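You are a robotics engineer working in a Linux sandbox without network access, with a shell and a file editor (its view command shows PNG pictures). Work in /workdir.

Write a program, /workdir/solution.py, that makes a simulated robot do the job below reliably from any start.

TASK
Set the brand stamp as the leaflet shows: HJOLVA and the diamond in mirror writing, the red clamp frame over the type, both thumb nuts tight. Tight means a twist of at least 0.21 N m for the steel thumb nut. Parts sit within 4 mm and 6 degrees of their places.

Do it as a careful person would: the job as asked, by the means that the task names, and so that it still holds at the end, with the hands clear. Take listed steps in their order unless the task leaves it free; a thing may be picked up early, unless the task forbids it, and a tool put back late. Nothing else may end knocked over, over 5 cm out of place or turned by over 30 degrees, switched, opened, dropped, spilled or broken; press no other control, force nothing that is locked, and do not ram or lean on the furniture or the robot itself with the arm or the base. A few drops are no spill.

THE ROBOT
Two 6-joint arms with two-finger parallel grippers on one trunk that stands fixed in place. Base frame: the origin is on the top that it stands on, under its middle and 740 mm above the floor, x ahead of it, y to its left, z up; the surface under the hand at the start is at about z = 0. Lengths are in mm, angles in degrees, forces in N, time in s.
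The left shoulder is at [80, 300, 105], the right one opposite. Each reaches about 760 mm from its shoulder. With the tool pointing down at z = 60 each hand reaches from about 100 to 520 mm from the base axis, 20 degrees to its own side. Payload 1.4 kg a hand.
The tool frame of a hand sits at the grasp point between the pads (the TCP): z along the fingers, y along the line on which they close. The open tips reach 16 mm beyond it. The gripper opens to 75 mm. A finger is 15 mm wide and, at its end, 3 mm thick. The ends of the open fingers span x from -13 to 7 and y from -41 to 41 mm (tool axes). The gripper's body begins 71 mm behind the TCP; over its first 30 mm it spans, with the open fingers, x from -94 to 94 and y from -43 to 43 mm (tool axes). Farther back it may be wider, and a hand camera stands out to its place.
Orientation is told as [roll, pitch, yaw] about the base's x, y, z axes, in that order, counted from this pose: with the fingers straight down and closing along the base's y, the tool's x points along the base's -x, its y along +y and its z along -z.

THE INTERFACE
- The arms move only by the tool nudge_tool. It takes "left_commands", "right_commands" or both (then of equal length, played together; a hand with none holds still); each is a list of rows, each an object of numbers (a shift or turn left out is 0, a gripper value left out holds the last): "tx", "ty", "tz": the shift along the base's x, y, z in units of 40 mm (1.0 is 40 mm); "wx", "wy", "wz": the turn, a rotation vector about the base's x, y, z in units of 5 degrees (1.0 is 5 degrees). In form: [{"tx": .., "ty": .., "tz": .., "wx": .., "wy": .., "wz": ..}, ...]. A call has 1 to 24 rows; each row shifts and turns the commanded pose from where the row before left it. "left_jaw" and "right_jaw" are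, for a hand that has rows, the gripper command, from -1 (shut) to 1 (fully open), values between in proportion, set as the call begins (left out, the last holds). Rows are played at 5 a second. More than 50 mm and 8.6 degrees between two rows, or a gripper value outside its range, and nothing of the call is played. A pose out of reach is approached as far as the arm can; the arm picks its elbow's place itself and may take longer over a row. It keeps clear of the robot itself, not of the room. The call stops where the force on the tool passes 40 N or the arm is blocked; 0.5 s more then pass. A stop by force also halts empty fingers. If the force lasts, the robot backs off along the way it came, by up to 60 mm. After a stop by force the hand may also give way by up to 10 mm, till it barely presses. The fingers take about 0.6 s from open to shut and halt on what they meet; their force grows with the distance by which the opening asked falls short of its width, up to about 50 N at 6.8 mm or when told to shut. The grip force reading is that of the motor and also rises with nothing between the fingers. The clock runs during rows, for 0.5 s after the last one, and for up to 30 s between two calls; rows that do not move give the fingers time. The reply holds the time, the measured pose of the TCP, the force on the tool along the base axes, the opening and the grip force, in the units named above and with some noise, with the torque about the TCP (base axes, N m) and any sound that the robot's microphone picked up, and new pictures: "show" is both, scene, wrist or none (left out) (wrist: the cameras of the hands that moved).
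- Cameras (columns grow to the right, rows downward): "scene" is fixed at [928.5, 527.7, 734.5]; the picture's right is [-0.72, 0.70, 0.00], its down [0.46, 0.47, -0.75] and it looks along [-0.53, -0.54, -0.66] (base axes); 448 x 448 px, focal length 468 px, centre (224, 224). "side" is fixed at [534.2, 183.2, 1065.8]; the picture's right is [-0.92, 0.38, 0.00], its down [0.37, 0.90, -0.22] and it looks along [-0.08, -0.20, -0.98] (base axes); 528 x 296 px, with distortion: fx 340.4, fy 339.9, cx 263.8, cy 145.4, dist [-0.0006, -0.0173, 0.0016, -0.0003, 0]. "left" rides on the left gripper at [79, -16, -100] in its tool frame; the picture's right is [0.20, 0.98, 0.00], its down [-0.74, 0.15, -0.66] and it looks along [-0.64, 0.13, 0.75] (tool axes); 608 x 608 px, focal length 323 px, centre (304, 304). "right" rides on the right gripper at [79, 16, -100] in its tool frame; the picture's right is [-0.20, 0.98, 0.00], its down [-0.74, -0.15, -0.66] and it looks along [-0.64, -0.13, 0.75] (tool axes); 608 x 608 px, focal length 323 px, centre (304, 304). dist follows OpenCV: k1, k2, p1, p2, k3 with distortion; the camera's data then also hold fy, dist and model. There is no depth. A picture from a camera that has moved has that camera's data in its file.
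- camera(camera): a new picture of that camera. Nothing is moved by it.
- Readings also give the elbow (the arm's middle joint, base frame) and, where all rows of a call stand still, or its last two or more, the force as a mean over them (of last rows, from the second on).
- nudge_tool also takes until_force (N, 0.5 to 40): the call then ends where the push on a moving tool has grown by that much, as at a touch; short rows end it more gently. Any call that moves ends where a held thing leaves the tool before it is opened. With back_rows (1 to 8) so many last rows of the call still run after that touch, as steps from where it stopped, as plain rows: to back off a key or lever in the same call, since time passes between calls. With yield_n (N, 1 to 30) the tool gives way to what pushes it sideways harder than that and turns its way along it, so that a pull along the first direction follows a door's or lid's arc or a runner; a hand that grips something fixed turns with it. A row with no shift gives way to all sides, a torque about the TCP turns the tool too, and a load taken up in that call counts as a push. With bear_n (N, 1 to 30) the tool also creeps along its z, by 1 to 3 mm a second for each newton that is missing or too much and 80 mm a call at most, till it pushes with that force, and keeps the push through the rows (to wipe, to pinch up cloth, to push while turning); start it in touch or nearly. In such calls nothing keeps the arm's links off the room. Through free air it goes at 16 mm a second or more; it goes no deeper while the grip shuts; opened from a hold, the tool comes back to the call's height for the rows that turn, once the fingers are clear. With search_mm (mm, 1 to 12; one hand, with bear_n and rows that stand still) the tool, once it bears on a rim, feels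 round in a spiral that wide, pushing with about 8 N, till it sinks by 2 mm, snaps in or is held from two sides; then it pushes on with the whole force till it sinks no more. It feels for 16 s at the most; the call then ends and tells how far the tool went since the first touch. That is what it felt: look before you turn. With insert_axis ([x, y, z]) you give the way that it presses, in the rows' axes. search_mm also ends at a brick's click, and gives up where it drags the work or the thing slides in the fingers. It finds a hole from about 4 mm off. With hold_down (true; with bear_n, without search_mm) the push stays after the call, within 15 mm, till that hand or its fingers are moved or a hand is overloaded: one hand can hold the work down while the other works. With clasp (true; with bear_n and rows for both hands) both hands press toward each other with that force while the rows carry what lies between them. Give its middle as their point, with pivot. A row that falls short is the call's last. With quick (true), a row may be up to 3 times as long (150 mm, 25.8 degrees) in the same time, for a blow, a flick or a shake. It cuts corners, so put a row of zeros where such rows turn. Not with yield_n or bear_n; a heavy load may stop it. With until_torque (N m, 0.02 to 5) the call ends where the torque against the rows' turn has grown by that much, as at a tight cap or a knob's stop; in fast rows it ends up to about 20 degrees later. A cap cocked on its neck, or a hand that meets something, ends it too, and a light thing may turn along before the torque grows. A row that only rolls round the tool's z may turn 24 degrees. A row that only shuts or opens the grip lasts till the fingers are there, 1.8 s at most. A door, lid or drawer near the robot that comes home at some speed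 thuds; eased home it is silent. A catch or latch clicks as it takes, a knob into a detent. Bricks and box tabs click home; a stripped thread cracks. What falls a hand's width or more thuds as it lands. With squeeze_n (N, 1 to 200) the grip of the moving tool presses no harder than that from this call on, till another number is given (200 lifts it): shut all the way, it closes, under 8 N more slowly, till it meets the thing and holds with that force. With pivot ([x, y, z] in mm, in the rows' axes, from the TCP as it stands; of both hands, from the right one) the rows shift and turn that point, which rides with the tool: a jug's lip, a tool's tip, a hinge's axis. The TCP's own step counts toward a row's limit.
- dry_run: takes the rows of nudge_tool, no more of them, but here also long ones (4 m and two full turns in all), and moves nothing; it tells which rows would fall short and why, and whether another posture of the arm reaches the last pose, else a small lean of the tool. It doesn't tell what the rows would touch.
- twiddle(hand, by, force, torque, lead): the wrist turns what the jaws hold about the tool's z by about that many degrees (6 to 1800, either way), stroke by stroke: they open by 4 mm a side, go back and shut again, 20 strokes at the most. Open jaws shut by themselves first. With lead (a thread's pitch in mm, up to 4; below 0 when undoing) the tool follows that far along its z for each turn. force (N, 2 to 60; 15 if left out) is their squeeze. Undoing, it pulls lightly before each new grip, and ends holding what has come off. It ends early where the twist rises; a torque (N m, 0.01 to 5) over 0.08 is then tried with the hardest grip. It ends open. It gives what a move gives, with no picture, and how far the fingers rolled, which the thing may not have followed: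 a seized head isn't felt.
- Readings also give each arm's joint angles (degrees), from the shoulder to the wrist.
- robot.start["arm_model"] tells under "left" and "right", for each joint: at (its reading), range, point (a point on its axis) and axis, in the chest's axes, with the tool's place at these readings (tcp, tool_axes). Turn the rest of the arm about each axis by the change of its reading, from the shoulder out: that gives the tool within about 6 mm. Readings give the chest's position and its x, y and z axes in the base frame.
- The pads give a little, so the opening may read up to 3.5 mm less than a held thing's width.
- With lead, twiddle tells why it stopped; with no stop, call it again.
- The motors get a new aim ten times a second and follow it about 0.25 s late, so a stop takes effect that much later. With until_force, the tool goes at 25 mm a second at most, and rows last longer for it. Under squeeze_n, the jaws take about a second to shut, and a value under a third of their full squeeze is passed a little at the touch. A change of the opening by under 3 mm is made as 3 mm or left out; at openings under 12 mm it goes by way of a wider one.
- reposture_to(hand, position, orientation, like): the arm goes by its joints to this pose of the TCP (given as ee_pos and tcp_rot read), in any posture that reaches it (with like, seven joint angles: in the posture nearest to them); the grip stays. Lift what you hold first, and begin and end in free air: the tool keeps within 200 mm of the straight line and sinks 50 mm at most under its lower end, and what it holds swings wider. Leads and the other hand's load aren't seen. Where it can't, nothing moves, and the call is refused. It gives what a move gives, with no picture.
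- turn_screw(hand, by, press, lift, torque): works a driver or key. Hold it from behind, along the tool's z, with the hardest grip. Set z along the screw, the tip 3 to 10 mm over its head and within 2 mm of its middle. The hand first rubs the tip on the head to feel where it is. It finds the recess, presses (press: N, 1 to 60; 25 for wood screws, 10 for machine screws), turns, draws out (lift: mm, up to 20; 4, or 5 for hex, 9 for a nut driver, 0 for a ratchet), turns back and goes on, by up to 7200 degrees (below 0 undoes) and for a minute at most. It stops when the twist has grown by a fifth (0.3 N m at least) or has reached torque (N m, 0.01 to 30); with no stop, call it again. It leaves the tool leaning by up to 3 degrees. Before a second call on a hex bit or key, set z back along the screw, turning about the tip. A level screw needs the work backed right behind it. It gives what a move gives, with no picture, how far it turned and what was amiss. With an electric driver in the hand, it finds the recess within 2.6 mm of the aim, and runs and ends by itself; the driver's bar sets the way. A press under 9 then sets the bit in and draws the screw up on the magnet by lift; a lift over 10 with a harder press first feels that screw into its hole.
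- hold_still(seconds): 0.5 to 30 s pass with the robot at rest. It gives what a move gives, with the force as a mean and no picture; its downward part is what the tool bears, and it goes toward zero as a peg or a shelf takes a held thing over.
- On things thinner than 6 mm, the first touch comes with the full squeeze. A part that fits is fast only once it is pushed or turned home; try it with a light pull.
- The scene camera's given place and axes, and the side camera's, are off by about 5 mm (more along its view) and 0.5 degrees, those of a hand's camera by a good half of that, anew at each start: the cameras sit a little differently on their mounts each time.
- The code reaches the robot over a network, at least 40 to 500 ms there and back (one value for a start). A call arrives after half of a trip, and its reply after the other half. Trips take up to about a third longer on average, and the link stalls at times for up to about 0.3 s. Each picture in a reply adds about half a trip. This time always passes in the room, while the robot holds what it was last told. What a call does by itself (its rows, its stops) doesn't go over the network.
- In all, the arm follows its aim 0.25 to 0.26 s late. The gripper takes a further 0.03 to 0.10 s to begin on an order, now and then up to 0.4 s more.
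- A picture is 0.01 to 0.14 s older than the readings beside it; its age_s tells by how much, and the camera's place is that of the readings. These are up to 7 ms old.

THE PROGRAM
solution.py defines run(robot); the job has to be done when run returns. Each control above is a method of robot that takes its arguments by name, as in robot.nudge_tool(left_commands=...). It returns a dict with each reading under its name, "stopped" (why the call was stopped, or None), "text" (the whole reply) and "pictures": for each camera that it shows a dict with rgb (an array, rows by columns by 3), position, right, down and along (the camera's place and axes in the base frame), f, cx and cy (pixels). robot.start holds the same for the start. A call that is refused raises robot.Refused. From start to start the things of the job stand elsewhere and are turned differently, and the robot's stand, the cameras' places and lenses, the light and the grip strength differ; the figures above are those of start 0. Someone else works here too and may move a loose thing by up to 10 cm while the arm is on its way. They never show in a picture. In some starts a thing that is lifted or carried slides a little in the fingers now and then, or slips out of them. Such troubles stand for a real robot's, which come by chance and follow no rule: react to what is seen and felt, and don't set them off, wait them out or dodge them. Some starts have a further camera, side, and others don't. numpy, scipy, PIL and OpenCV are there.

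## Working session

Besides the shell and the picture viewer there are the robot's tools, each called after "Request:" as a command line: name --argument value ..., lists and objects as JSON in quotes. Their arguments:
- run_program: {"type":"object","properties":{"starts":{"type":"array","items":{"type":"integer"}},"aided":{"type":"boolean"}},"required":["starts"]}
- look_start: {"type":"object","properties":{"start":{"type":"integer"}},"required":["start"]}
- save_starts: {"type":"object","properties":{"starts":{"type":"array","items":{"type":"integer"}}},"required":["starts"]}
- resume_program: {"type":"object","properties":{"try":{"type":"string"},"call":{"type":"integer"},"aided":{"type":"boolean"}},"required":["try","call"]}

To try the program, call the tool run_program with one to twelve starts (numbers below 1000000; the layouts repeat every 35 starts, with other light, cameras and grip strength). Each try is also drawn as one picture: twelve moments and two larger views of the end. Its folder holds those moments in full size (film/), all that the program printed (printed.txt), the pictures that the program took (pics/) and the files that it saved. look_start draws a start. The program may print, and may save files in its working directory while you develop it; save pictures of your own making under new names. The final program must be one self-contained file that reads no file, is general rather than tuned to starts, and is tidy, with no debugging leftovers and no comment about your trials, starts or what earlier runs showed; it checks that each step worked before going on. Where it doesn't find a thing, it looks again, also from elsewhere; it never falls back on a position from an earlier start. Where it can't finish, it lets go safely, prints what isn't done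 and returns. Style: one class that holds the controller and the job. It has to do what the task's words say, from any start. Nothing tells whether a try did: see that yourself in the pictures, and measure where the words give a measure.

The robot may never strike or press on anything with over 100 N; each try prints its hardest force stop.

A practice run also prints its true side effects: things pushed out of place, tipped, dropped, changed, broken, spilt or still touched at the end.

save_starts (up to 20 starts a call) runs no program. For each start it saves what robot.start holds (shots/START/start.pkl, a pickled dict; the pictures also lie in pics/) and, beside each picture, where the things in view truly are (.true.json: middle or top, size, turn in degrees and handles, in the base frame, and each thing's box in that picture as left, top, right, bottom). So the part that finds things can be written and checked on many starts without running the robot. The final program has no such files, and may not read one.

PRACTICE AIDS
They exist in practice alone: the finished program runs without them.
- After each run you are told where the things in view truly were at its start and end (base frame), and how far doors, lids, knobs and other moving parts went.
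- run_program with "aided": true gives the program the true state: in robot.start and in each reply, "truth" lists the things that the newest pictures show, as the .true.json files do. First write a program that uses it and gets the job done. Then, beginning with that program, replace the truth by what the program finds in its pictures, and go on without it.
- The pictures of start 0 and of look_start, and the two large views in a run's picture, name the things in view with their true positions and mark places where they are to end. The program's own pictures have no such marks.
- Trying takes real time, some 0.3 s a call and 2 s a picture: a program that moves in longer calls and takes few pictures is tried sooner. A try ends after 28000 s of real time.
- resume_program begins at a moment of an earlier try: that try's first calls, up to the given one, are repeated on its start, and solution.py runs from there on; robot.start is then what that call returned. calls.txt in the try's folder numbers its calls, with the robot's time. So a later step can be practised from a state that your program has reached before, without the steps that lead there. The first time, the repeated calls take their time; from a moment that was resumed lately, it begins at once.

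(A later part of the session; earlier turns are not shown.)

```bash
cd /workdir && sed -n 1,440p src/f_job.py
```

```text
# ---------------------------------------------------------------- the job
LOOSE = ["chase", *WIDTH, "frame", *NUTS]
RELEASE = {"frame": 68, **dict.fromkeys(NUTS, 37)}       # the opening that lets a fitted part go
TWIST = .27                                              # N m that a nut has to bear, with a margin over the task's
Sighting = namedtuple("Sighting", "side joints pose weight spot")


class Typesetter:
    """Drives both arms, keeps a map of the parts and sets the stamp. A step that fails raises RuntimeError."""

    def __init__(self, robot):
        self.robot, self.reply = robot, robot.start
        self.calibration = {side: CALIBRATION.copy() for side in SIDE}
        self.aim, self.goal, self.trail, self.first = {}, {}, {}, {}
        self.parking, self.working = {}, None
        self.held, self.in_hand = None, None      # the part in the working hand, and its pose in the tool's frame
        self.spots, self.guesses = [], []         # every place (x, y, yaw) where a part has been seen standing
        self.spot = {}                            # for each part on the table, which of these it stands at
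        self.seated = {}                          # for each part in the stamp, its pose on the chase
        self.astray = {}                          # for each part that neither stands nor sits right, its pose
        self.last_at, self.relays, self.stud = {}, dict.fromkeys(LOOSE, 0), {}
        self.sightings, self.covariance = [], np.diag(np.tile(CALIBRATION_SD, 2) ** 2)
        self.leaflet, self.surveyed, self.snapshots, self.view = None, False, [], None
        self.tight = set()

    # ------------------------------------------------------------ moving an arm
    def reading(self, side):
        rotation = Rotation.from_euler("xyz", self.reply[side + "_tcp_rot"], degrees=True).as_matrix()
        return inverse(side, pose_of(rotation @ DOWN[:3, :3], self.reply[side + "_ee_pos"]))

    def joints(self, side):
        q = self.reading(side)
        return q + BEND * own_weight(side, q) - PLAY * np.tanh((self.aim.get(side, q) - q) / .3)

    def tool(self, side):
        return true_tool(side, self.joints(side), self.calibration[side])

    def mount(self, side):
        return true_mount(side, self.calibration[side])

    def joints_for(self, side, tool):
        return inverse(side, inv(foot_error(side, self.calibration[side])) @ tool) - self.calibration[side][:6]

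    def opening(self, side):
        return self.reply[side + "_width"]

    def take_over(self, side):
        """Makes the arm's commanded pose a known one: the one where it stands."""
        q = self.reading(side)
        self.goal[side], self.trail[side] = self.joints(side), np.zeros(6)
        self.aim[side] = np.clip(q - DROOP * own_weight(side, q), LOW + 1, HIGH - 1)
        tool = forward(side, self.aim[side])
        angles = Rotation.from_matrix(tool[:3, :3] @ DOWN[:3, :3].T).as_euler("xyz", degrees=True)
        self.reply = self.robot.reposture_to(hand=side, position=tool[:3, 3].tolist(), orientation=angles.tolist())

    def play(self, side, aims, opening=None, show="none", **options):
        """Sends the motors through a list of joint aims."""
        aims = np.vstack([self.aim[side], aims])
        tools = forward(side, aims)
        steps = untwist(inv(tools[:-1]) @ tools[1:])
        counts = np.maximum(norm(steps[:, :3]) / 45, norm(steps[:, 3:]) / 8.2).astype(int) + 1
        aims = np.vstack([aims[0]] + [np.linspace(a, b, n + 1)[1:] for a, b, n in zip(aims, aims[1:], counts)])
        tools = forward(side, aims)
        rows = np.c_[np.diff(tools[:, :3, 3], axis=0) / 40, untwist(tools[1:] @ inv(tools[:-1]))[:, 3:] / 5]
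        if opening is not None:
            options[side + "_jaw"] = float(np.clip(opening / 37.5 - 1, -1, 1))
        for i in range(0, len(rows), 24):
            options[side + "_commands"] = [dict(zip(("tx", "ty", "tz", "wx", "wy", "wz"), row)) for row in rows[i:i + 24].tolist()]
            self.reply = self.robot.nudge_tool(show=show if i + 24 >= len(rows) else "none", **options)
            self.aim[side] = aims[min(i + 24, len(rows))]
            if reason := self.reply["stopped"]:
                self.take_over(side)
                raise RuntimeError(f"the {side} arm was stopped: {reason}")

    def wait(self, side, rows=1, **options):
        self.play(side, [self.aim[side]] * rows, **options)

    def aim_for(self, side, q, trail, force=(0, 0, 0)):
        """The aim that brings the joints to q against gravity and friction, and pushes with a force."""
        weight = own_weight(side, q)
        load = 1.7 * (self.held is not None and self.held not in NUTS)
        return (q - (BEND + DROOP) * weight + trail * (FRICTION + PLAY + FRICTION_BY_LOAD * np.abs(weight))
                + aim_for_force(side, q, np.add(force, [0, 0, load])))

    def glide(self, side, path, force=(0, 0, 0), **options):
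        if leeway(path).min() < -2:
            raise RuntimeError(f"the {side} arm does not reach that far")
        trails = []
        for step in np.diff(np.vstack([self.goal[side], path]), axis=0):
            self.trail[side] = np.clip(self.trail[side] + step / .15, -1, 1)
            trails.append(self.trail[side])
        aims = self.aim_for(side, path, np.array(trails), force)
        self.goal[side] = path[-1]
        self.play(side, np.vstack([aims, aims[-1]]), **options)

    def line(self, side, tool, step=7., **options):
        start = true_tool(side, self.goal[side], self.calibration[side])
        way = untwist(inv(start) @ tool)
        count = int(max(norm(way[:3]), 3 * norm(way[3:])) / step) + 1
        self.glide(side, self.joints_for(side, between(start, tool, count)), **options)

    def push(self, side, force):
        self.glide(side, self.goal[side][None], force=force)

    def swing(self, side, waypoints, **options):
        path = [self.goal[side][None]]
        for q in waypoints:
            start = path[-1][-1]
            tools = forward(side, np.linspace(start, q, 21))
            steps = untwist(inv(tools[:-1]) @ tools[1:]) * 20
            t = np.linspace(0, 1, int(max(norm(steps[:, :3]).max() / 30, norm(steps[:, 3:]).max() / 6)) + 3)[1:, None]
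            path.append(start + (t - .3 * np.sin(2 * np.pi * t) / (2 * np.pi)) * (q - start))
        self.glide(side, np.vstack(path[1:]), **options)
        if np.abs(self.joints(side) - self.goal[side]).max() > 6:
            self.take_over(side)
            raise RuntimeError(f"the {side} arm did not arrive")

    def settle(self, side, tolerance=.8, tries=7):
        """Creeps against the joints' friction until the tool is where it should be."""
        for _ in range(tries):
            wanted, tool = true_tool(side, self.goal[side], self.calibration[side]), self.tool(side)
            miss = (tool - wanted)[:3, 3] * [1, 1, .5]
            if norm(miss) < tolerance and norm(untwist(tool @ inv(wanted))[3:]) < tolerance:
                return
            error = self.goal[side] - self.joints(side)
            way, off = np.sign(error), np.abs(error) > [.08, .2, .2, .15, .2, .3]
            expected = self.aim_for(side, self.goal[side], way)
            further = way * np.maximum(way * self.aim[side] + np.clip(.7 * np.abs(error), .12, 3), way * expected - .4)
            aim = np.where(way == np.sign(self.aim[side] - self.reading(side)), further, expected - .15 * way)
            self.trail[side] = np.where(off, way, self.trail[side])
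            self.play(side, [np.where(off, aim, self.aim[side])] * 2)

    def wiggle(self, side, sideways, down):
        aim = self.aim_for(side, self.goal[side], 0, [0, 0, -down])
        circle = [(sideways * np.cos(a), sideways * np.sin(a), 0) for a in np.linspace(0, 4 * np.pi, 20)]
        self.play(side, [aim + aim_for_force(side, self.goal[side], force) for force in circle] + [aim])

    # ------------------------------------------------------------ finding a way
    def balls(self, side, opening):
        held = [placed(self.in_hand, part_balls(self.held))] if self.held and side == self.working else []
        return np.vstack([hand_balls(side, opening), *held])

    def other_arm(self, side):
        other = next(s for s in SIDE if s != side)
        balls = arm_balls(other, self.parking.get(other, self.goal[other]), self.calibration[other], hand_balls(other, 14))
        return np.vstack([balls, *[(60, 300 * SIDE[other], z, 55) for z in (20, 90)]])

    def room(self, side, without=()):
        boxes = [box for name in [*self.spot, *self.seated, *self.astray] if name not in without
                 for box in solids(name, self.pose(name), 0 if name == "chase" or name in self.seated else 3)]
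        return Room(boxes, self.leaflet, self.other_arm(side), 0 if self.surveyed else 45)

    def travel(self, side, goal, opening=None):
        if self.working not in (None, side):
            self.park()
        self.working = side
        hand = self.balls(side, max(opening or 0, self.opening(side)))
        waypoints = route(side, self.goal[side], goal, self.calibration[side], hand, self.room(side))
        if waypoints is None:
            raise RuntimeError(f"there is no clear way for the {side} arm")
        self.swing(side, waypoints, opening=opening)

    def park(self):
        if self.working:
            self.travel(self.working, self.parking[self.working], 14)
        self.working = None

    def strain(self, side, tools):
        """How awkward it is for an arm to come down to each tool pose; infinite out of reach."""
        q = self.joints_for(side, np.stack([tools, above(tools)]))
        room = leeway(q).min(0)
        return np.where(room > 3, 20 / np.maximum(room, 1) + (np.nan_to_num(q[0, ..., 4]) / 35) ** 2, np.inf)

    def effort(self, side, tools, opening, room):
        """The strain, with a cost for tight room on top."""
        cost, opening = self.strain(side, tools), np.broadcast_to(opening, len(tools))
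        for width in np.unique(opening):
            i = np.nonzero(np.isfinite(cost) & (opening == width))[0]
            for height in (0, 20, HOVER):
                balls = arm_balls(side, self.joints_for(side, above(tools[i], height)), self.calibration[side], hand_balls(side, width))
                gap = clearance(balls, room)
                cost[i] += np.where(gap > 0, np.maximum(8 - gap, 0) / 6, np.inf)
                i = i[gap > 0]
        return cost

    # ------------------------------------------------------------ the map
    def pose(self, name):
        if name in self.seated:
            return self.pose("chase") @ self.seated[name]
        return self.astray[name] if name in self.astray else planar(*self.spots[self.spot[name]])

    def forget(self, name):
        self.last_at[name] = self.pose(name)[:2, 3]
        for places in (self.spot, self.seated, self.astray):
            places.pop(name, None)

    def enter(self, name, pose):
        """Gives a part a new place on the table, where no other part can stand."""
        for other in list(self.spot):
            if other not in ("chase", "frame") and name not in ("chase", "frame") and norm((self.pose(other) - pose)[:2, 3]) < 17:
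                self.forget(other)
        self.astray.pop(name, None)
        self.spot[name] = len(self.spots)
        self.spots.append(np.array([pose[0, 3], pose[1, 3], yaw_of(pose)]))
        self.guesses.append(self.spots[-1])

    def misfits(self, sightings, state):
        calibration, spots = dict(zip(SIDE, state[:34].reshape(2, -1))), state[34:].reshape(-1, 3)
        sides, q, seen, weights, spot = (np.array(column) for column in zip(*sightings))
        for side in set(sides):
            i = sides == side
            seen[i] = true_tool(side, q[i], calibration[side]) @ true_mount(side, calibration[side]) @ seen[i]
        return (weights @ untwist(inv(seen) @ planar(*spots[spot].T))[..., None])[..., 0]

    def linearise(self, sightings, state):
        misfits = self.misfits(sightings, state)
        slopes = np.zeros(misfits.shape + state.shape)
        starts = [np.array([17 * (s.side == "right") for s in sightings]), np.array([34 + 3 * s.spot for s in sightings])]
        for start, size in zip(starts, (17, 3)):
            for k in range(size):
                step = np.zeros_like(state)
                step[start + k] = .01
                slopes[np.arange(len(start)), :, start + k] = (self.misfits(sightings, state + step) - misfits) / .01
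        return misfits, slopes

    def state(self):
        return np.concatenate([*self.calibration.values(), *self.spots])

    def solve(self):
        """Adjusts both arms' calibration and all places to all sightings."""
        state, expected = self.state(), np.concatenate([CALIBRATION, CALIBRATION, *self.guesses])
        prior = 1 / np.r_[CALIBRATION_SD, CALIBRATION_SD, [40, 40, 15] * len(self.spots)] ** 2
        for _ in range(3):
            misfits, slopes = self.linearise(self.sightings, state)
            trust = np.minimum(1, 3 / norm(misfits))[:, None]
            slopes, misfits = (slopes * trust[..., None] ** .5).reshape(-1, len(state)), (misfits * trust ** .5).ravel()
            info, pull = slopes.T @ slopes + np.diag(prior), slopes.T @ misfits + prior * (state - expected)
            for k, (side, (q, position)) in enumerate(self.first.items()):
                own = slice(17 * k, 17 * k + 17)
                miss = np.array([true_tool(side, q, c)[:3, 3] - position for c in state[own] + .01 * np.eye(18, 17, -1)])
                slope = (miss[1:] - miss[0]) / .01
                info[own, own] += slope @ slope.T
                pull[own] += slope @ miss[0]
            self.covariance = np.linalg.inv(info)
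            state = state - self.covariance @ pull
        self.calibration, self.spots = dict(zip(SIDE, state[:34].reshape(2, -1))), list(state[34:].reshape(-1, 3))

    def sighting(self, name, fit):
        return Sighting(self.view.side, self.view.joints, fit.pose, fit_weight(fit, SHAPE[name]), self.spot.get(name))

    def surprise(self, name, fit):
        """How badly a fit agrees with the place where the part was: about 6 if it is still there."""
        if name not in self.spot:
            return np.inf
        misfit, slope = (a[0] for a in self.linearise([self.sighting(name, fit)], self.state()))
        covariance = np.diag(np.tile([9., 9, 4], len(self.spots) + 12)[2:])
        covariance[:len(self.covariance), :len(self.covariance)] = self.covariance
        return misfit @ np.linalg.solve(slope @ covariance @ slope.T + np.eye(6), misfit)

    def note(self, name, fit):
        """Enters a part that was seen on the table, at a new place if it is no longer at its old one."""
        surprise, pose = self.surprise(name, fit), self.camera() @ fit.pose
        self.say("  saw", name, "q %.2f n %d s %.0f" % (fit.quality, fit.count, surprise), untwist(pose) if surprise > 70 else "")  #dbg
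        if surprise > 70:
            if name in self.spot and norm((pose - self.pose(name))[:2, 3]) < 25 and norm(app(fit.pose, SHAPE[name].middle)) > 280:
                return
            self.enter(name, pose)
        self.sightings.append(self.sighting(name, fit))

    # ------------------------------------------------------------ looking
    def camera(self):
        return true_tool(self.view.side, self.view.joints, self.calibration[self.view.side]) @ self.mount(self.view.side)

    def scene(self, name):
        """The parts that may hide this one in the newest picture, or lie behind it."""
        back = inv(self.camera())
        names = [*self.seated, "chase"] if "chase" in self.spot else []
        held = [(SHAPE[self.held], inv(self.mount(self.view.side)) @ self.in_hand)] if self.held not in (None, name) else []
        return [(SHAPE[other], back @ self.pose(other)) for other in names if other != name] + held

    def measure(self, name, poses, spread, reaches=(8, 5, 3, 2.5)):
        """The best fit of a part from some poses in the room, if the newest picture bears it out."""
        others = self.scene(name)
        fit = best_fit(self.view, SHAPE[name], [inv(self.camera()) @ pose for pose in poses], spread, others, reaches)
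        if fit is None:
            return None
        quality, count, colour = (.72, 17, .45) if name in WIDTH else (.8, 17, .85) if name in NUTS else (.75, 40, .7)
        if fit.quality > quality + .12 * (fit.count < 32) and fit.count >= count and agreement(self.view, SHAPE[name], fit.pose, others)[1] > colour:
            return fit
        self.say("  no", name, "q %.2f n %d" % (fit.quality, fit.count), np.array(agreement(self.view, SHAPE[name], fit.pose, others))) if fit.quality > .5 else None  #dbg
        return None

    def snap(self, side):
        self.wait(side, show="wrist")
        rgb, camera = self.reply["pictures"][side]["rgb"], self.tool(side) @ self.mount(side)
        free = beside_hand(self.mount(side), self.opening(side)) & beside_balls(camera, self.other_arm(side))
        if not self.surveyed:
            self.snapshots.append((side, self.joints(side), rgb, free))
        if self.leaflet is not None:
            free = free & beside_leaflet(camera, self.leaflet)
        self.view = View(side, self.joints(side), balanced(rgb, camera, free), free)
        self.keep()  #dbg

    def same_way_round(self, name, pose):
        turned = name in EITHER_WAY_ROUND and name in self.spot and self.pose(name)[:2, 0] @ pose[:2, 0] < 0
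        return pose @ turn(2, 180 * turned)

    def look(self, side, expected=None):
        """Takes a wrist picture and enters all that it shows. Returns the names of the parts that were seen."""
        self.snap(side)
        self.say("look", side)  #dbg
        if self.held:
            self.check_hand(side)
        camera, fits = self.camera(), {}
        wanted = [name for name in LOOSE if name not in self.seated and name != self.held]
        for name, pose in find_types(self.view, camera):
            if name in wanted and not fits.get(name) and not self.on_chase(pose):
                poses = self.same_way_round(name, pose) @ turn(2, [0, 15, -15, 30, -30] if name == "O" else [0])
                fits[name] = self.measure(name, poses, [15, 15, 15, 4, 4, 6])
        for name in {"chase", "frame"} & set(wanted):
            pose, share = find_bar(self.view, camera, name)
            found = [self.same_way_round(name, pose)] if share > .4 else []
            known = [self.pose(name)] if name in self.spot else []
            fits[name] = self.measure(name, known + found if self.seated and name == "chase" else found + known, [12, 12, 12, 3, 3, 3])
        fits.update(self.nuts_in_view([name for name in NUTS if name in wanted]))
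        fits = {name: fit for name, fit in fits.items() if fit}
        for name, fit in fits.items():
            self.note(name, fit)
        if expected in self.spot and expected not in fits and (fit := self.follow(expected)):
            fits[expected] = fit
            self.note(expected, fit)
        if fits:
            self.solve()
        return list(fits)

    def follow(self, name):
        """A part's fit near the pose where it is thought to be."""
        poses = shift([0, 4, -4, 0, 0], [0, 0, 0, 4, -4]) @ self.pose(name)
        return self.measure(name, poses, [6, 6, 6, 2, 2, 1] if name in NUTS else [6, 6, 6, 3, 3, 4])

    def on_chase(self, pose):
        return "chase" in self.spot and box_distance(app(inv(self.pose("chase")), pose[:3, 3]), SHAPE["chase"].half) < 5

    def nuts_in_view(self, names):
        """The nuts look alike, so each one that is seen is taken for the one that it fits best."""
        poses = [pose for pose in find_nuts(self.view, self.camera()) if not self.on_chase(pose)] if names else []
        fits = [fit for pose in poses if (fit := self.measure(NUTS[0], [pose], [8, 8, 5, 2, 2, 1]))]
        pairs = []
        for k, fit in enumerate(fits):
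            for name in names:
                if name not in self.spot:
                    pairs.append((70, k, name))
                elif norm((self.camera() @ fit.pose - self.pose(name))[:2, 3]) < 130:
                    pairs.append((self.surprise(name, fit), k, name))
        taken = {}
        for _, k, name in sorted(pairs):
            if name not in taken and k not in taken.values():
                taken[name] = k
        return {name: fits[k] for name, k in taken.items()}

    def check_hand(self, side):
        """Measures how the held part sits in the fingers."""
        if self.opening(side) < 15:
            raise RuntimeError(f"the {self.held} has left the fingers")
        spread = [5, 2, 5, 2, 2, 2] if self.held in NUTS else [6, 6, 6, 3, 5, 3]
        tool = self.tool(side)
        poses = [tool @ shift(x, 0, z) @ self.in_hand for x, z in ((0, 0), (0, 5), (5, 0), (-5, 0), (0, 10))]
        if fit := self.measure(self.held, poses, spread):
            self.say("  in hand", untwist(inv(self.in_hand) @ self.mount(side) @ fit.pose), "q %.2f n %d" % (fit.quality, fit.count))  #dbg
            self.in_hand = self.mount(side) @ fit.pose

    def look_at(self, points, weights, used):
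        """Looks from the viewpoint that shows most of some weighted points. Returns the parts that were seen."""
        choices = []
        for side in [self.working] if self.held else SIDE:
            q = viewpoints(side)
            cameras = true_tool(side, q, self.calibration[side]) @ self.mount(side)
            gain = sight(cameras, points, well_inside(beside_hand(self.mount(side), 14))) @ weights
            gain *= (1 - np.abs(q - self.goal[side]).max(1) / 700) * (1 if side == self.working else .8)
            for other, before in used:
                gain *= np.minimum(1, norm(q - before) / 50) if other == side else 1
            best = np.argsort(-gain)[:300]
            gap = clearance(arm_balls(side, q[best], self.calibration[side], self.balls(side, 14)), self.room(side))
            choices += [(gain[i], side, q[i]) for i in best[gap > 22][:1]]
        _, side, q = max(choices, key=lambda choice: choice[0])
        used.append((side, q))
        self.travel(side, q, None if self.held else 14)
        return self.look(side)

    def search(self, names, views=30):
        """Looks over the table, first of all where they were last, until these parts are on the map."""
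        points = grid(np.arange(20, 860, 28), np.arange(-520, 600, 28), [20])
        weights = np.exp(-(norm(points[:, :2] - [330, 50]) / 480) ** 2)
        weights *= (leaflet_distance(self.leaflet, points) > 15) & (norm(points[:, :2] - POLE) > POLE_FOOT[0])
        for name in set(names) & set(self.last_at):
            weights *= 1 + 200 * (norm(points[:, :2] - self.last_at[name]) < 125)
        used = []
        while missing := [name for name in names if name not in self.spot and name not in self.astray]:
            if len(used) == views:
                raise LookupError(f"the {' and the '.join(missing)} cannot be found")
            self.look_at(points, weights, used)
            weights *= 1 - .93 * sight(self.camera(), points, well_inside(self.view.free))

    def inspect(self, name):
        """Looks at the whole of a part that is on the map, and searches for it if it is not there."""
        shape, pose, used = SHAPE[name], self.pose(name), []
        points = app(pose, shape.middle + shape.half * grid(np.linspace(-1, 1, 7), (-1, 1), [0]))
        if not any(name in self.look_at(points, np.ones(len(points)), used) for _ in range(2)):
            self.forget(name)
            self.search([name])

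    def place_leaflet(self, near=None):
        pictures = [(rgb, free, true_tool(side, q, self.calibration[side]) @ self.mount(side), FOCAL) for side, q, rgb, free in self.snapshots]
        if near is None:
            scene = self.robot.start["pictures"]["scene"]
            camera = pose_of(np.c_[scene["right"], scene["down"], scene["along"]], scene["position"])
            pictures.append((scene["rgb"], np.ones(scene["rgb"].shape[:2], bool), camera, scene["f"]))
        place, weight = find_leaflet(pictures, near)
        self.say("leaflet", place, "%.2f" % weight)  #dbg
        if weight > .25:
            self.leaflet = planar(*place)

    def survey(self):
        """Finds the leaflet, which the arms must keep clear of, and then all parts."""
        for side in SIDE:
            self.first[side] = self.joints(side), np.array(self.reply[side + "_ee_pos"])
            self.take_over(side)
        for side in SIDE:
            self.snap(side)
        for swing, roll in ((22, 0), (38, 0), (22, 50), (22, -50)):
            for side in SIDE:
                self.swing(side, [LOOKOUT + np.array([-swing, 0, 0, 0, 0, roll]) * SIDE[side]], opening=14)
                self.snap(side)
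            self.place_leaflet()
            if self.leaflet is not None:
                break
        else:
            raise LookupError("the leaflet cannot be found")
        for side in SIDE:
            self.look(side)
```

```bash
cd /workdir && sed -n 441,840p src/f_job.py
```

```text
        for side in SIDE:
            choices = PARKED + np.outer([0, -12, -25], np.eye(6)[0]) * SIDE[side]
            gap = clearance(arm_balls(side, choices, CALIBRATION, hand_balls(side, 14)), Room([], self.leaflet, None, 0))
            self.parking[side] = choices[np.argmax(np.minimum(gap, 35))]
            self.swing(side, [self.parking[side]])
        self.search(LOOSE)
        self.inspect("chase")
        self.place_leaflet([*self.leaflet[:2, 3], yaw_of(self.leaflet)])
        self.surveyed, self.snapshots = True, []
        self.audit()  #dbg

    # ------------------------------------------------------------ choosing a grip
    def row_end(self, name):
        """Where along the chase the types before this one end."""
        before = list(WIDTH)[:list(WIDTH).index(name)]
        packed = sum(WIDTH[other] for other in before) - POCKET_END
        return max(packed, self.seated[before[-1]][0, 3] + WIDTH[before[-1]] / 2) if before else packed

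    def goals(self, name):
        """The poses on the chase that are right for a part."""
        if name in NUTS:
            return shift(self.stud[name], 0, THREAD_START) @ turn(2, np.arange(0, 360, 20))
        place = shift(z=RIM) if name == "frame" else shift(min(self.row_end(name), POCKET_END - WIDTH[name]) + WIDTH[name] / 2, 0, FLOOR)
        return place @ turn(2, [0, 180] if name in EITHER_WAY_ROUND else [0])

    def fitting_effort(self, side, name, tools):
        """For each way to hold a part, what it costs to fit it so, and the best of its goals."""
        goals = self.goals(name)
        on_chase = (goals[:, None] @ tools).reshape(-1, 4, 4)
        _, first, same = np.unique(on_chase.round(2).reshape(-1, 16) + 0, axis=0, return_index=True, return_inverse=True)
        poses = self.pose("chase") @ on_chase[first]
        cost = self.effort(side, poses, RELEASE.get(name, 35), self.room(side, [name])) + self.strain(side, shift(z=25) @ poses)
        cost = cost[same.ravel()].reshape(len(goals), -1)
        if name in WIDTH:
            cost += np.where(np.abs(tools[:, 1, 1]) > .9, 0, np.inf)
            cost += overhang(name, turn(2, yaw_of(goals))[:, None] @ tools) * {"diamond": 0, "J": .6, "H": 2}.get(name, .3)
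        return cost.min(0), goals[cost.argmin(0)]

    def choose_grip(self, name):
        """The arm, the grip and the opening to take a part with, and whether that grip also serves to fit it."""
        grips, options = grips_of(name), []
        fitting = {side: self.fitting_effort(side, name, grips.tool)[0] for side in SIDE}
        easiest = min((cost + grips.cost).min() for cost in fitting.values())
        if np.isinf(easiest):
            raise LookupError(f"the place of the {name} is out of reach")
        tools = self.pose(name) @ turn(2, grips.skew) @ grips.tool
        for side in SIDE:
            for spare, extra in ((24, 0), (13, 3)):
                opening = np.minimum(grips.width + spare + .4 * np.abs(grips.skew), 75)
                taking = self.effort(side, tools, opening, self.room(side, [name])) + grips.cost + extra + .5 * (side != self.working)
                for direct, cost in ((True, taking + fitting[side]), (False, taking + easiest + 5 + 20 * self.relays[name])):
                    k = cost.argmin()
                    options.append((cost[k], side, Grip(*(column[k] for column in grips)), opening[k], direct))
        cost, *choice = min(options, key=lambda option: option[0])
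        if np.isinf(cost):
            raise LookupError(f"the {name} is out of reach")
        self.say("PLAN", name, "%.1f" % cost, choice[0], untwist(choice[1].tool @ DOWN), choice[1].skew, choice[2:])  #dbg
        return choice

    def choose_spot(self, side, name):
        """A free place on the table for the held part, from which an arm can take it to its goal."""
        spots = planar(*grid(np.arange(130, 500, 30), np.arange(-330, 361, 30), np.arange(0, 360, 30)).T)
        tools = spots @ inv(self.in_hand)
        cost = self.strain(side, tools) + norm((spots - self.pose("chase"))[:, :2, 3]) / 150 + norm((tools - self.tool(side))[:, :2, 3]) / 400
        spots, tools, cost = (a[np.isfinite(cost)] for a in (spots, tools, cost))
        free = clearance(placed(spots, part_balls(name)), self.room(side)._replace(floor=-99))
        cost += np.where(free > 14, np.maximum(35 - free, 0) / 8, np.inf)
        grips, onward, totals = grips_of(name), [], []
        for other in SIDE:
            fitting = self.fitting_effort(other, name, grips.tool)[0] + grips.cost
            for k in np.argsort(fitting)[:4]:
                onward.append((other, k))
                totals.append(cost + np.minimum(fitting[k] + self.strain(other, spots @ grips.tool[k]), 500 + norm(spots[:, :2, 3] - [250, 0])))
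        totals, rooms = np.array(totals), {other: self.room(other) for other in SIDE}
        for option, i in zip(*np.unravel_index(np.argsort(totals, axis=None)[:1500], totals.shape)):
            other, k = onward[option]
            if np.isfinite(totals[option, i] + self.effort(side, tools[i:i + 1], min(self.opening(side) + 20, 75), rooms[side])[0]) and (
                    totals[option, i] > 500 or np.isfinite(self.effort(other, spots[i:i + 1] @ grips.tool[k], min(grips.width[k] + 24, 75), rooms[other])[0])):
                return spots[i]
        raise RuntimeError(f"there is no room to put the {name} down")

    # ------------------------------------------------------------ taking and putting down
    def take(self, side, name, grip, opening):
        """Takes a part and lifts it. Returns False if a look from close by calls for a new plan."""
        planned = self.pose(name) @ turn(2, grip.skew) @ grip.tool
        self.travel(side, self.joints_for(side, above(planned)), opening)
        seen = self.look(side, name)
        if name in self.astray and (fit := self.follow(name)):
            self.astray[name] = self.camera() @ fit.pose
        elif name not in seen:
            self.inspect(name) if name in self.spot else self.forget(name) if name in self.astray else None
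            return False
        tool = self.pose(name) @ turn(2, grip.skew) @ grip.tool
        change = untwist(inv(planned) @ tool)
        if norm(change[:3]) > 14 or norm(change[3:]) > 10 or np.isinf(self.effort(side, tool[None], opening, self.room(side, [name]))[0]):
            return False
        self.line(side, above(tool, 26))
        self.settle(side, 1.5, 2)
        self.line(side, tool, 5)
        self.settle(side, 1.2, 3)
        self.say("  pre", untwist(inv(tool) @ self.tool(side)))  #dbg
        if self.tool(side)[2, 3] - tool[2, 3] > 5:
            raise RuntimeError(f"the fingers did not get down beside the {name}")
        self.wait(side, 5, opening=0, squeeze_n=200)
        self.forget(name)
        self.say("  shut", self.opening(side))  #dbg
        if not -3.5 < self.opening(side) - grip.width < 2:
            raise RuntimeError(f"the fingers did not get hold of the {name}")
        self.held, self.in_hand = name, inv(grip.tool)
        self.line(side, above(tool), 6)
        return True

    def let_go(self, side, opening):
        """Opens the fingers and draws them up."""
        self.held = None
        self.push(side, [0, 0, 0])
        self.wait(side, 3, opening=opening)
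        self.rise(side)

    def rise(self, side):
        tool = true_tool(side, self.goal[side], self.calibration[side])
        height = np.clip(88 - tool[2, 3], 0, HOVER)
        ways = np.array([shift(z=height) @ tool, above(tool, height)])
        self.line(side, ways[int(leeway(self.joints_for(side, ways[0])) < 1)], 6)

    def put_down(self, side, name):
        spot = self.choose_spot(side, name)
        self.say("RELAY", name, untwist(spot))  #dbg
        self.travel(side, self.joints_for(side, above(spot @ inv(self.in_hand))))
        self.look(side)
        tool, opening = spot @ inv(self.in_hand), min(self.opening(side) + 20, 75)
        room = self.room(side)
        if clearance(placed(spot, part_balls(name)), room._replace(floor=-99)) < 6 or clearance(placed(tool, hand_balls(side, opening)), room._replace(floor=-6)) < -2:
            raise RuntimeError("the place is no longer free")
        self.line(side, above(tool, 10))
        self.settle(side, 1.5, 2)
        self.line(side, shift(z=-1) @ tool, 3, force=[0, 0, -2.5])
        pose = self.tool(side) @ self.in_hand
        self.relays[name] += 1
        self.enter(name, turn(2, 0) @ pose if name not in NUTS else shift(*pose[:3, 3]))
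        self.let_go(side, opening)

    # ------------------------------------------------------------ fitting the parts
    def chase_near(self, point):
        """The chase's pose as the newest picture shows it round one of its points."""
        fit = self.measure("chase", [self.pose("chase")], [2, 2, 2, .6, .6, .6], (4, 2.5))
        seen = self.camera() @ fit.pose if fit else self.pose("chase")
        level = turn(2, yaw_of(seen))
        self.say("  chase", app(seen, point) - app(self.pose("chase"), point), "%.2f" % (yaw_of(inv(self.pose("chase")) @ seen)), fit and fit.count)  #dbg
        return shift(*app(seen, point) - app(level, point)) @ level

    def hover(self, side, goal, height, asides=((0, 0),)):
        """Brings the held part over its goal and measures both. Returns the chase's pose."""
        before = self.pose("chase")
        tools = before @ shift(*np.transpose(asides), height - goal[2, 3]) @ goal @ inv(self.in_hand)
        q = self.joints_for(side, tools)
        gap = clearance(arm_balls(side, q, self.calibration[side], self.balls(side, self.opening(side))), self.room(side))
        score = np.minimum(leeway(q), 10) + np.minimum(np.nan_to_num(gap), 10)
        self.travel(side, q[score.argmax()])
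        if "chase" not in self.look(side):
            self.inspect("chase")
            raise RuntimeError("the chase was not seen under the hand")
        if np.abs(untwist(inv(before) @ self.pose("chase"))).max() > 12:
            raise RuntimeError("the chase has been moved")
        return self.chase_near(goal[:3, 3])

    def held_on(self, side, chase):
        return inv(chase) @ self.tool(side) @ self.in_hand

    def fit_type(self, side, name, goal):
        """Tilts a type into the pocket along one wall, stands it up and pushes it against the row."""
        way_round, last = turn(2, yaw_of(goal)), name == list(WIDTH)[-1]
        packed = goal[0, 3]
        gap = 5 if last else min(5 + overhang(name, way_round @ inv(self.in_hand)), (POCKET_END - packed - WIDTH[name] / 2) / 2)
        chase = self.hover(side, shift(gap) @ goal, 60)

        def tool(x, inside_wall, z, tilt, wall):
            return (chase @ shift(x, wall * (POCKET_SIDE - inside_wall), z) @ turn(0, -wall * tilt) @ shift(0, -wall * FOOT)
                    @ way_round @ inv(self.in_hand))

        wall = max((-1, 1), key=lambda w: leeway(self.joints_for(side, tool(packed, 3.5, RIM + 6, 6, w))))
        x, down, to_wall, to_row = packed + gap, np.array([0, 0, -2.]), 1.5 * wall * chase[:3, 1], -chase[:3, 0]
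        self.line(side, tool(x, 3.5, 50, 6, wall))
        self.settle(side, 1.5, 3)
        self.line(side, tool(x, 3.5, RIM + 6, 6, wall), 5)
        self.settle(side, 1)
        self.say("  hover", untwist(self.held_on(side, chase)), "x %.1f" % x)  #dbg
        if last:
            x, down = packed, down + 1.5 * to_row
            self.line(side, tool(x, 3.5, RIM + 5, 6, wall), 1.5, force=1.5 * to_row)
        self.line(side, tool(x, 3.5, RIM - 5, 6, wall), 2, force=down * [1, 1, 0])
        self.line(side, tool(x, 0, RIM - 5, 6, wall), 1, force=down)
        self.push(side, down + to_wall)
        self.say("  wall", untwist(self.held_on(side, chase)))  #dbg
        self.line(side, tool(x, 0, FLOOR, 0, wall), 2, force=down + to_wall)
        self.push(side, [0, 0, -4])
        self.press_home(side, chase, FLOOR + 3.5, name)
        if not last:
            packed = sum(list(WIDTH.values())[:list(WIDTH).index(name)]) + WIDTH[name] / 2 - POCKET_END
            self.line(side, tool(packed, .3, FLOOR, 0, wall), 1.5, force=[0, 0, -1.5])
            self.push(side, [0, 0, -1.5] + to_row * (2.5 + .6 * len(self.seated)))
        self.say("  packed", untwist(self.held_on(side, chase)), "x %.1f" % packed)  #dbg
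        self.seated[name] = shift(packed, 0, FLOOR) @ way_round
        self.let_go(side, 35)

    def press_home(self, side, chase, height, name):
        """Works the held part down until its foot is below a height on the chase."""
        for sideways in (1.5, 2.5, 4, None):
            self.say("  down", untwist(self.held_on(side, chase)))  #dbg
            if self.held_on(side, chase)[2, 3] < height:
                return
            if sideways:
                self.wiggle(side, sideways, 4.5)
        raise RuntimeError(f"the {name} does not go down")

    def fit_frame(self, side, goal):
        """Hooks the frame's window on one side of the type, levels it and lowers it over the studs."""
        chase = self.hover(side, goal, HOVER, ((0, 55), (0, -55), (0, 35), (0, -35)))
        middle = (self.seated["H"][0, 3] + WIDTH["H"] / 2 - POCKET_END) / 2

        def tool(x, aside, z, tilt, wall):
            return chase @ shift(x, wall * aside, z) @ turn(0, -wall * tilt) @ turn(2, yaw_of(goal)) @ inv(self.in_hand)

        wall = max((-1, 1), key=lambda w: leeway(self.joints_for(side, tool(0, 4, 54, 10, w))))
        to_type = -wall * chase[:3, 1]
        self.line(side, tool(middle, 4, HOVER, 5, wall))
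        self.line(side, tool(middle, 4, 54, 10, wall), 4)
        self.settle(side)
        self.say("  hover", untwist(self.held_on(side, chase)))  #dbg
        self.line(side, tool(middle, 4, 42, 10, wall), 2)
        self.line(side, tool(middle, 0, 41, 10, wall), 1, force=[0, 0, -1])
        self.push(side, 1.5 * to_type + [0, 0, -2])
        self.say("  wall", untwist(self.held_on(side, chase)))  #dbg
        self.line(side, tool(middle / 2, 0, 37, 0, wall), 2, force=.5 * to_type + [0, 0, -2])
        self.line(side, tool(0, 0, 32, 0, wall), 2, force=[0, 0, -2])
        self.press_home(side, chase, 35, "frame")
        self.line(side, tool(0, 0, RIM, 0, wall), 2, force=[0, 0, -3])
        self.press_home(side, chase, RIM + 3.5, "frame")
        self.seated["frame"] = goal
        self.let_go(side, RELEASE["frame"])

    def fit_nut(self, side, name, goal):
        """Sets a nut on the tip of its stud."""
        chase = self.hover(side, goal, HOVER)
        tool = chase @ goal @ inv(self.in_hand)
        self.line(side, shift(z=9.5) @ tool, 5)
        self.settle(side, .7)
        self.say("  hover", untwist(self.held_on(side, chase)))  #dbg
        self.line(side, tool, 1.5)
        self.push(side, [0, 0, -3])
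        self.press_home(side, chase, THREAD_START + 2.3, name)
        if norm((self.held_on(side, chase) - goal)[:2, 3]) > 4:
            raise RuntimeError(f"the {name} has missed its stud")
        self.seated[name] = shift(*goal[:3, 3])
        self.let_go(side, RELEASE[name])

    def check_seat(self, side, name):
        """Looks whether a part that has been let go sits in its place."""
        for attempt in range(3):
            if attempt:
                points = app(self.pose(name), SHAPE[name].middle + SHAPE[name].half * grid(*[(-1, 1)] * 3))
                self.look_at(points, np.ones(len(points)), [(self.view.side, self.view.joints)])
            else:
                self.look(side)
            if fit := self.follow(name):
                pose = inv(self.chase_near(self.seated[name][:3, 3])) @ self.camera() @ fit.pose
                miss = untwist(inv(self.seated[name]) @ pose)
                self.say("  seat", name, miss, "q %.2f n %d" % (fit.quality, fit.count))  #dbg
                if np.all(np.abs(miss) < [9, 3, 4.5, 4, 4, 5]):
                    self.seated[name][0, 3] = pose[0, 3] if name in WIDTH else self.seated[name][0, 3]
                    return
        self.forget(name)
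        if fit:
            self.astray[name] = self.camera() @ fit.pose
        raise RuntimeError(f"the {name} does not sit right")

    def bring(self, name):
        """One move of a part toward its place in the stamp. Returns whether it is there."""
        if name in self.seated:
            return True
        if self.held != name:
            self.search([name])
            side, grip, opening, direct = self.choose_grip(name)
            if not self.take(side, name, grip, opening):
                return False
        else:
            side, direct = self.working, True
        cost, goal = (a[0] for a in self.fitting_effort(side, name, inv(self.in_hand)[None]))
        if not direct or np.isinf(cost):
            self.put_down(side, name)
            return False
        self.say("FIT", name)  #dbg
        if name in WIDTH:
            self.fit_type(side, name, goal)
        elif name in NUTS:
            self.fit_nut(side, name, goal)
        else:
            self.fit_frame(side, goal)
        self.check_seat(side, name)
        return True

    # ------------------------------------------------------------ turning the nuts
    def choose_stroke(self, name):
        """The arm, its lean and the angles between which it can turn a nut farthest."""
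        angles, options = np.arange(0, 720, 8), []
        for side in SIDE:
            for lean in LEANS[2:]:
                tools = [self.pose("chase") @ shift(self.stud[name], 0, z + 2) @ grip_pose(name, angles, lean) for z in (NUT_HOME, THREAD_START)]
                cost = sum(self.effort(side, t, RELEASE[name], self.room(side, [name])) for t in tools)
                cost[1:][~(np.abs(np.diff(self.joints_for(side, tools[0]), axis=0)).max(1) < 25)] = np.inf
                for count in range(4, 24):
                    sums = np.lib.stride_tricks.sliding_window_view(cost, count).mean(1)
                    i = sums.argmin()
                    options.append((sums[i] + (lean / 14) ** 2 + 300 / count, side, lean, angles[i + count - 1], angles[i]))
        cost, *choice = min(options)
        if np.isinf(cost):
            raise LookupError(f"the {name} cannot be turned from here")
        self.say("STROKE", name, "%.1f" % cost, choice)  #dbg
        return choice

    def tighten(self, name):
        """Turns a nut down stroke by stroke. The squeeze is such that the pads slip before the thread is hurt."""
        side, lean, start, end = self.choose_stroke(name)
        angles = np.linspace(start, end, int((start - end) / 7.9) + 1)
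        stud = shift(self.stud[name], 0, 0)
        self.travel(side, self.joints_for(side, above(self.pose(name) @ grip_pose(name, start, lean), 35)), RELEASE[name])
        self.look(side)
        chase, squeeze, twists = self.chase_near([self.stud[name], 0, NUT_HOME]), 30, []

        def stroke():
            return chase @ stud @ shift(z=self.seated[name][2, 3] + 2) @ grip_pose(name, angles, lean)

        self.line(side, above(stroke()[0], 14))
        self.settle(side, 1.2, 3)
        self.line(side, stroke()[0], 4)
        for count in range(int(3400 / (start - end))):
            self.settle(side, 1.3, 2)
            self.wait(side, 4, opening=0, squeeze_n=squeeze)
            if abs(self.opening(side) - 27.3) > 2.5:
                raise RuntimeError(f"the fingers did not get hold of the {name}")
            self.seated[name][2, 3] = max(self.seated[name][2, 3] - PITCH * (start - end) / 360, NUT_HOME)
            self.glide(side, self.joints_for(side, stroke()[1:]), force=[0, 0, -3 if count < 2 else -1])
            twists.append(self.reply[side + "_ft_torque"][2])
            self.say("  stroke", count, self.opening(side), self.reply[side + "_gripper_force"], self.reply[side + "_ft_torque"], untwist(inv(stroke()[-1]) @ self.tool(side)))  #dbg
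            running = min(np.median(twists[:5]), .25)
            if min(twists[-2:]) > running + TWIST:
                self.let_go(side, RELEASE[name])
                self.seated[name][2, 3] = NUT_HOME
                self.check_seat(side, name)
                self.tight.add(name)
                return True
            if running + .12 < twists[-1] < running + TWIST and self.seated[name][2, 3] < NUT_HOME + 1:
                squeeze += 8
            self.wait(side, 1, opening=RELEASE[name])
            self.glide(side, self.joints_for(side, stroke()[-2::-1]))
        raise RuntimeError(f"the {name} does not come tight")

    # ------------------------------------------------------------ the whole job
    def recover(self):
        """After a step has failed: frees the hand and lifts it, with its part if it still holds one."""
        side = self.working
        if side is None:
            return
        self.wait(side, 2)
        if self.held and self.opening(side) < 15:
            self.last_at[self.held], self.held = self.tool(side)[:2, 3], None
        if not self.held and self.tool(side)[2, 3] < 70:
            self.wait(side, 3, opening=min(self.opening(side) + 10, 75))
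        self.rise(side)

    def persist(self, step, name):
        failed = False
        for _ in range(14):
            try:
                if failed:
                    self.recover()
                if step(name):
                    return
                failed = False
            except (RuntimeError, self.robot.Refused) as trouble:
                print(f"Trying again: {trouble}.")
                self.say("TROUBLE", trouble)  #dbg
                failed = True
        raise LookupError(f"the {name} has failed too often")

    def set_stamp(self):
        self.survey()
        for name in [*WIDTH, "frame"]:
            self.persist(self.bring, name)
        self.search(NUTS)
        along = [(inv(self.pose("chase")) @ self.pose(name))[0, 3] for name in NUTS]
        self.stud = dict(zip(NUTS, (-STUD, STUD) if along[0] < along[1] else (STUD, -STUD)))
        for name in NUTS:
            self.persist(lambda nut: self.bring(nut) and self.tighten(nut), name)
        self.park()
        self.audit()  #dbg


def run(robot):
    Typesetter(robot).set_stamp()
```

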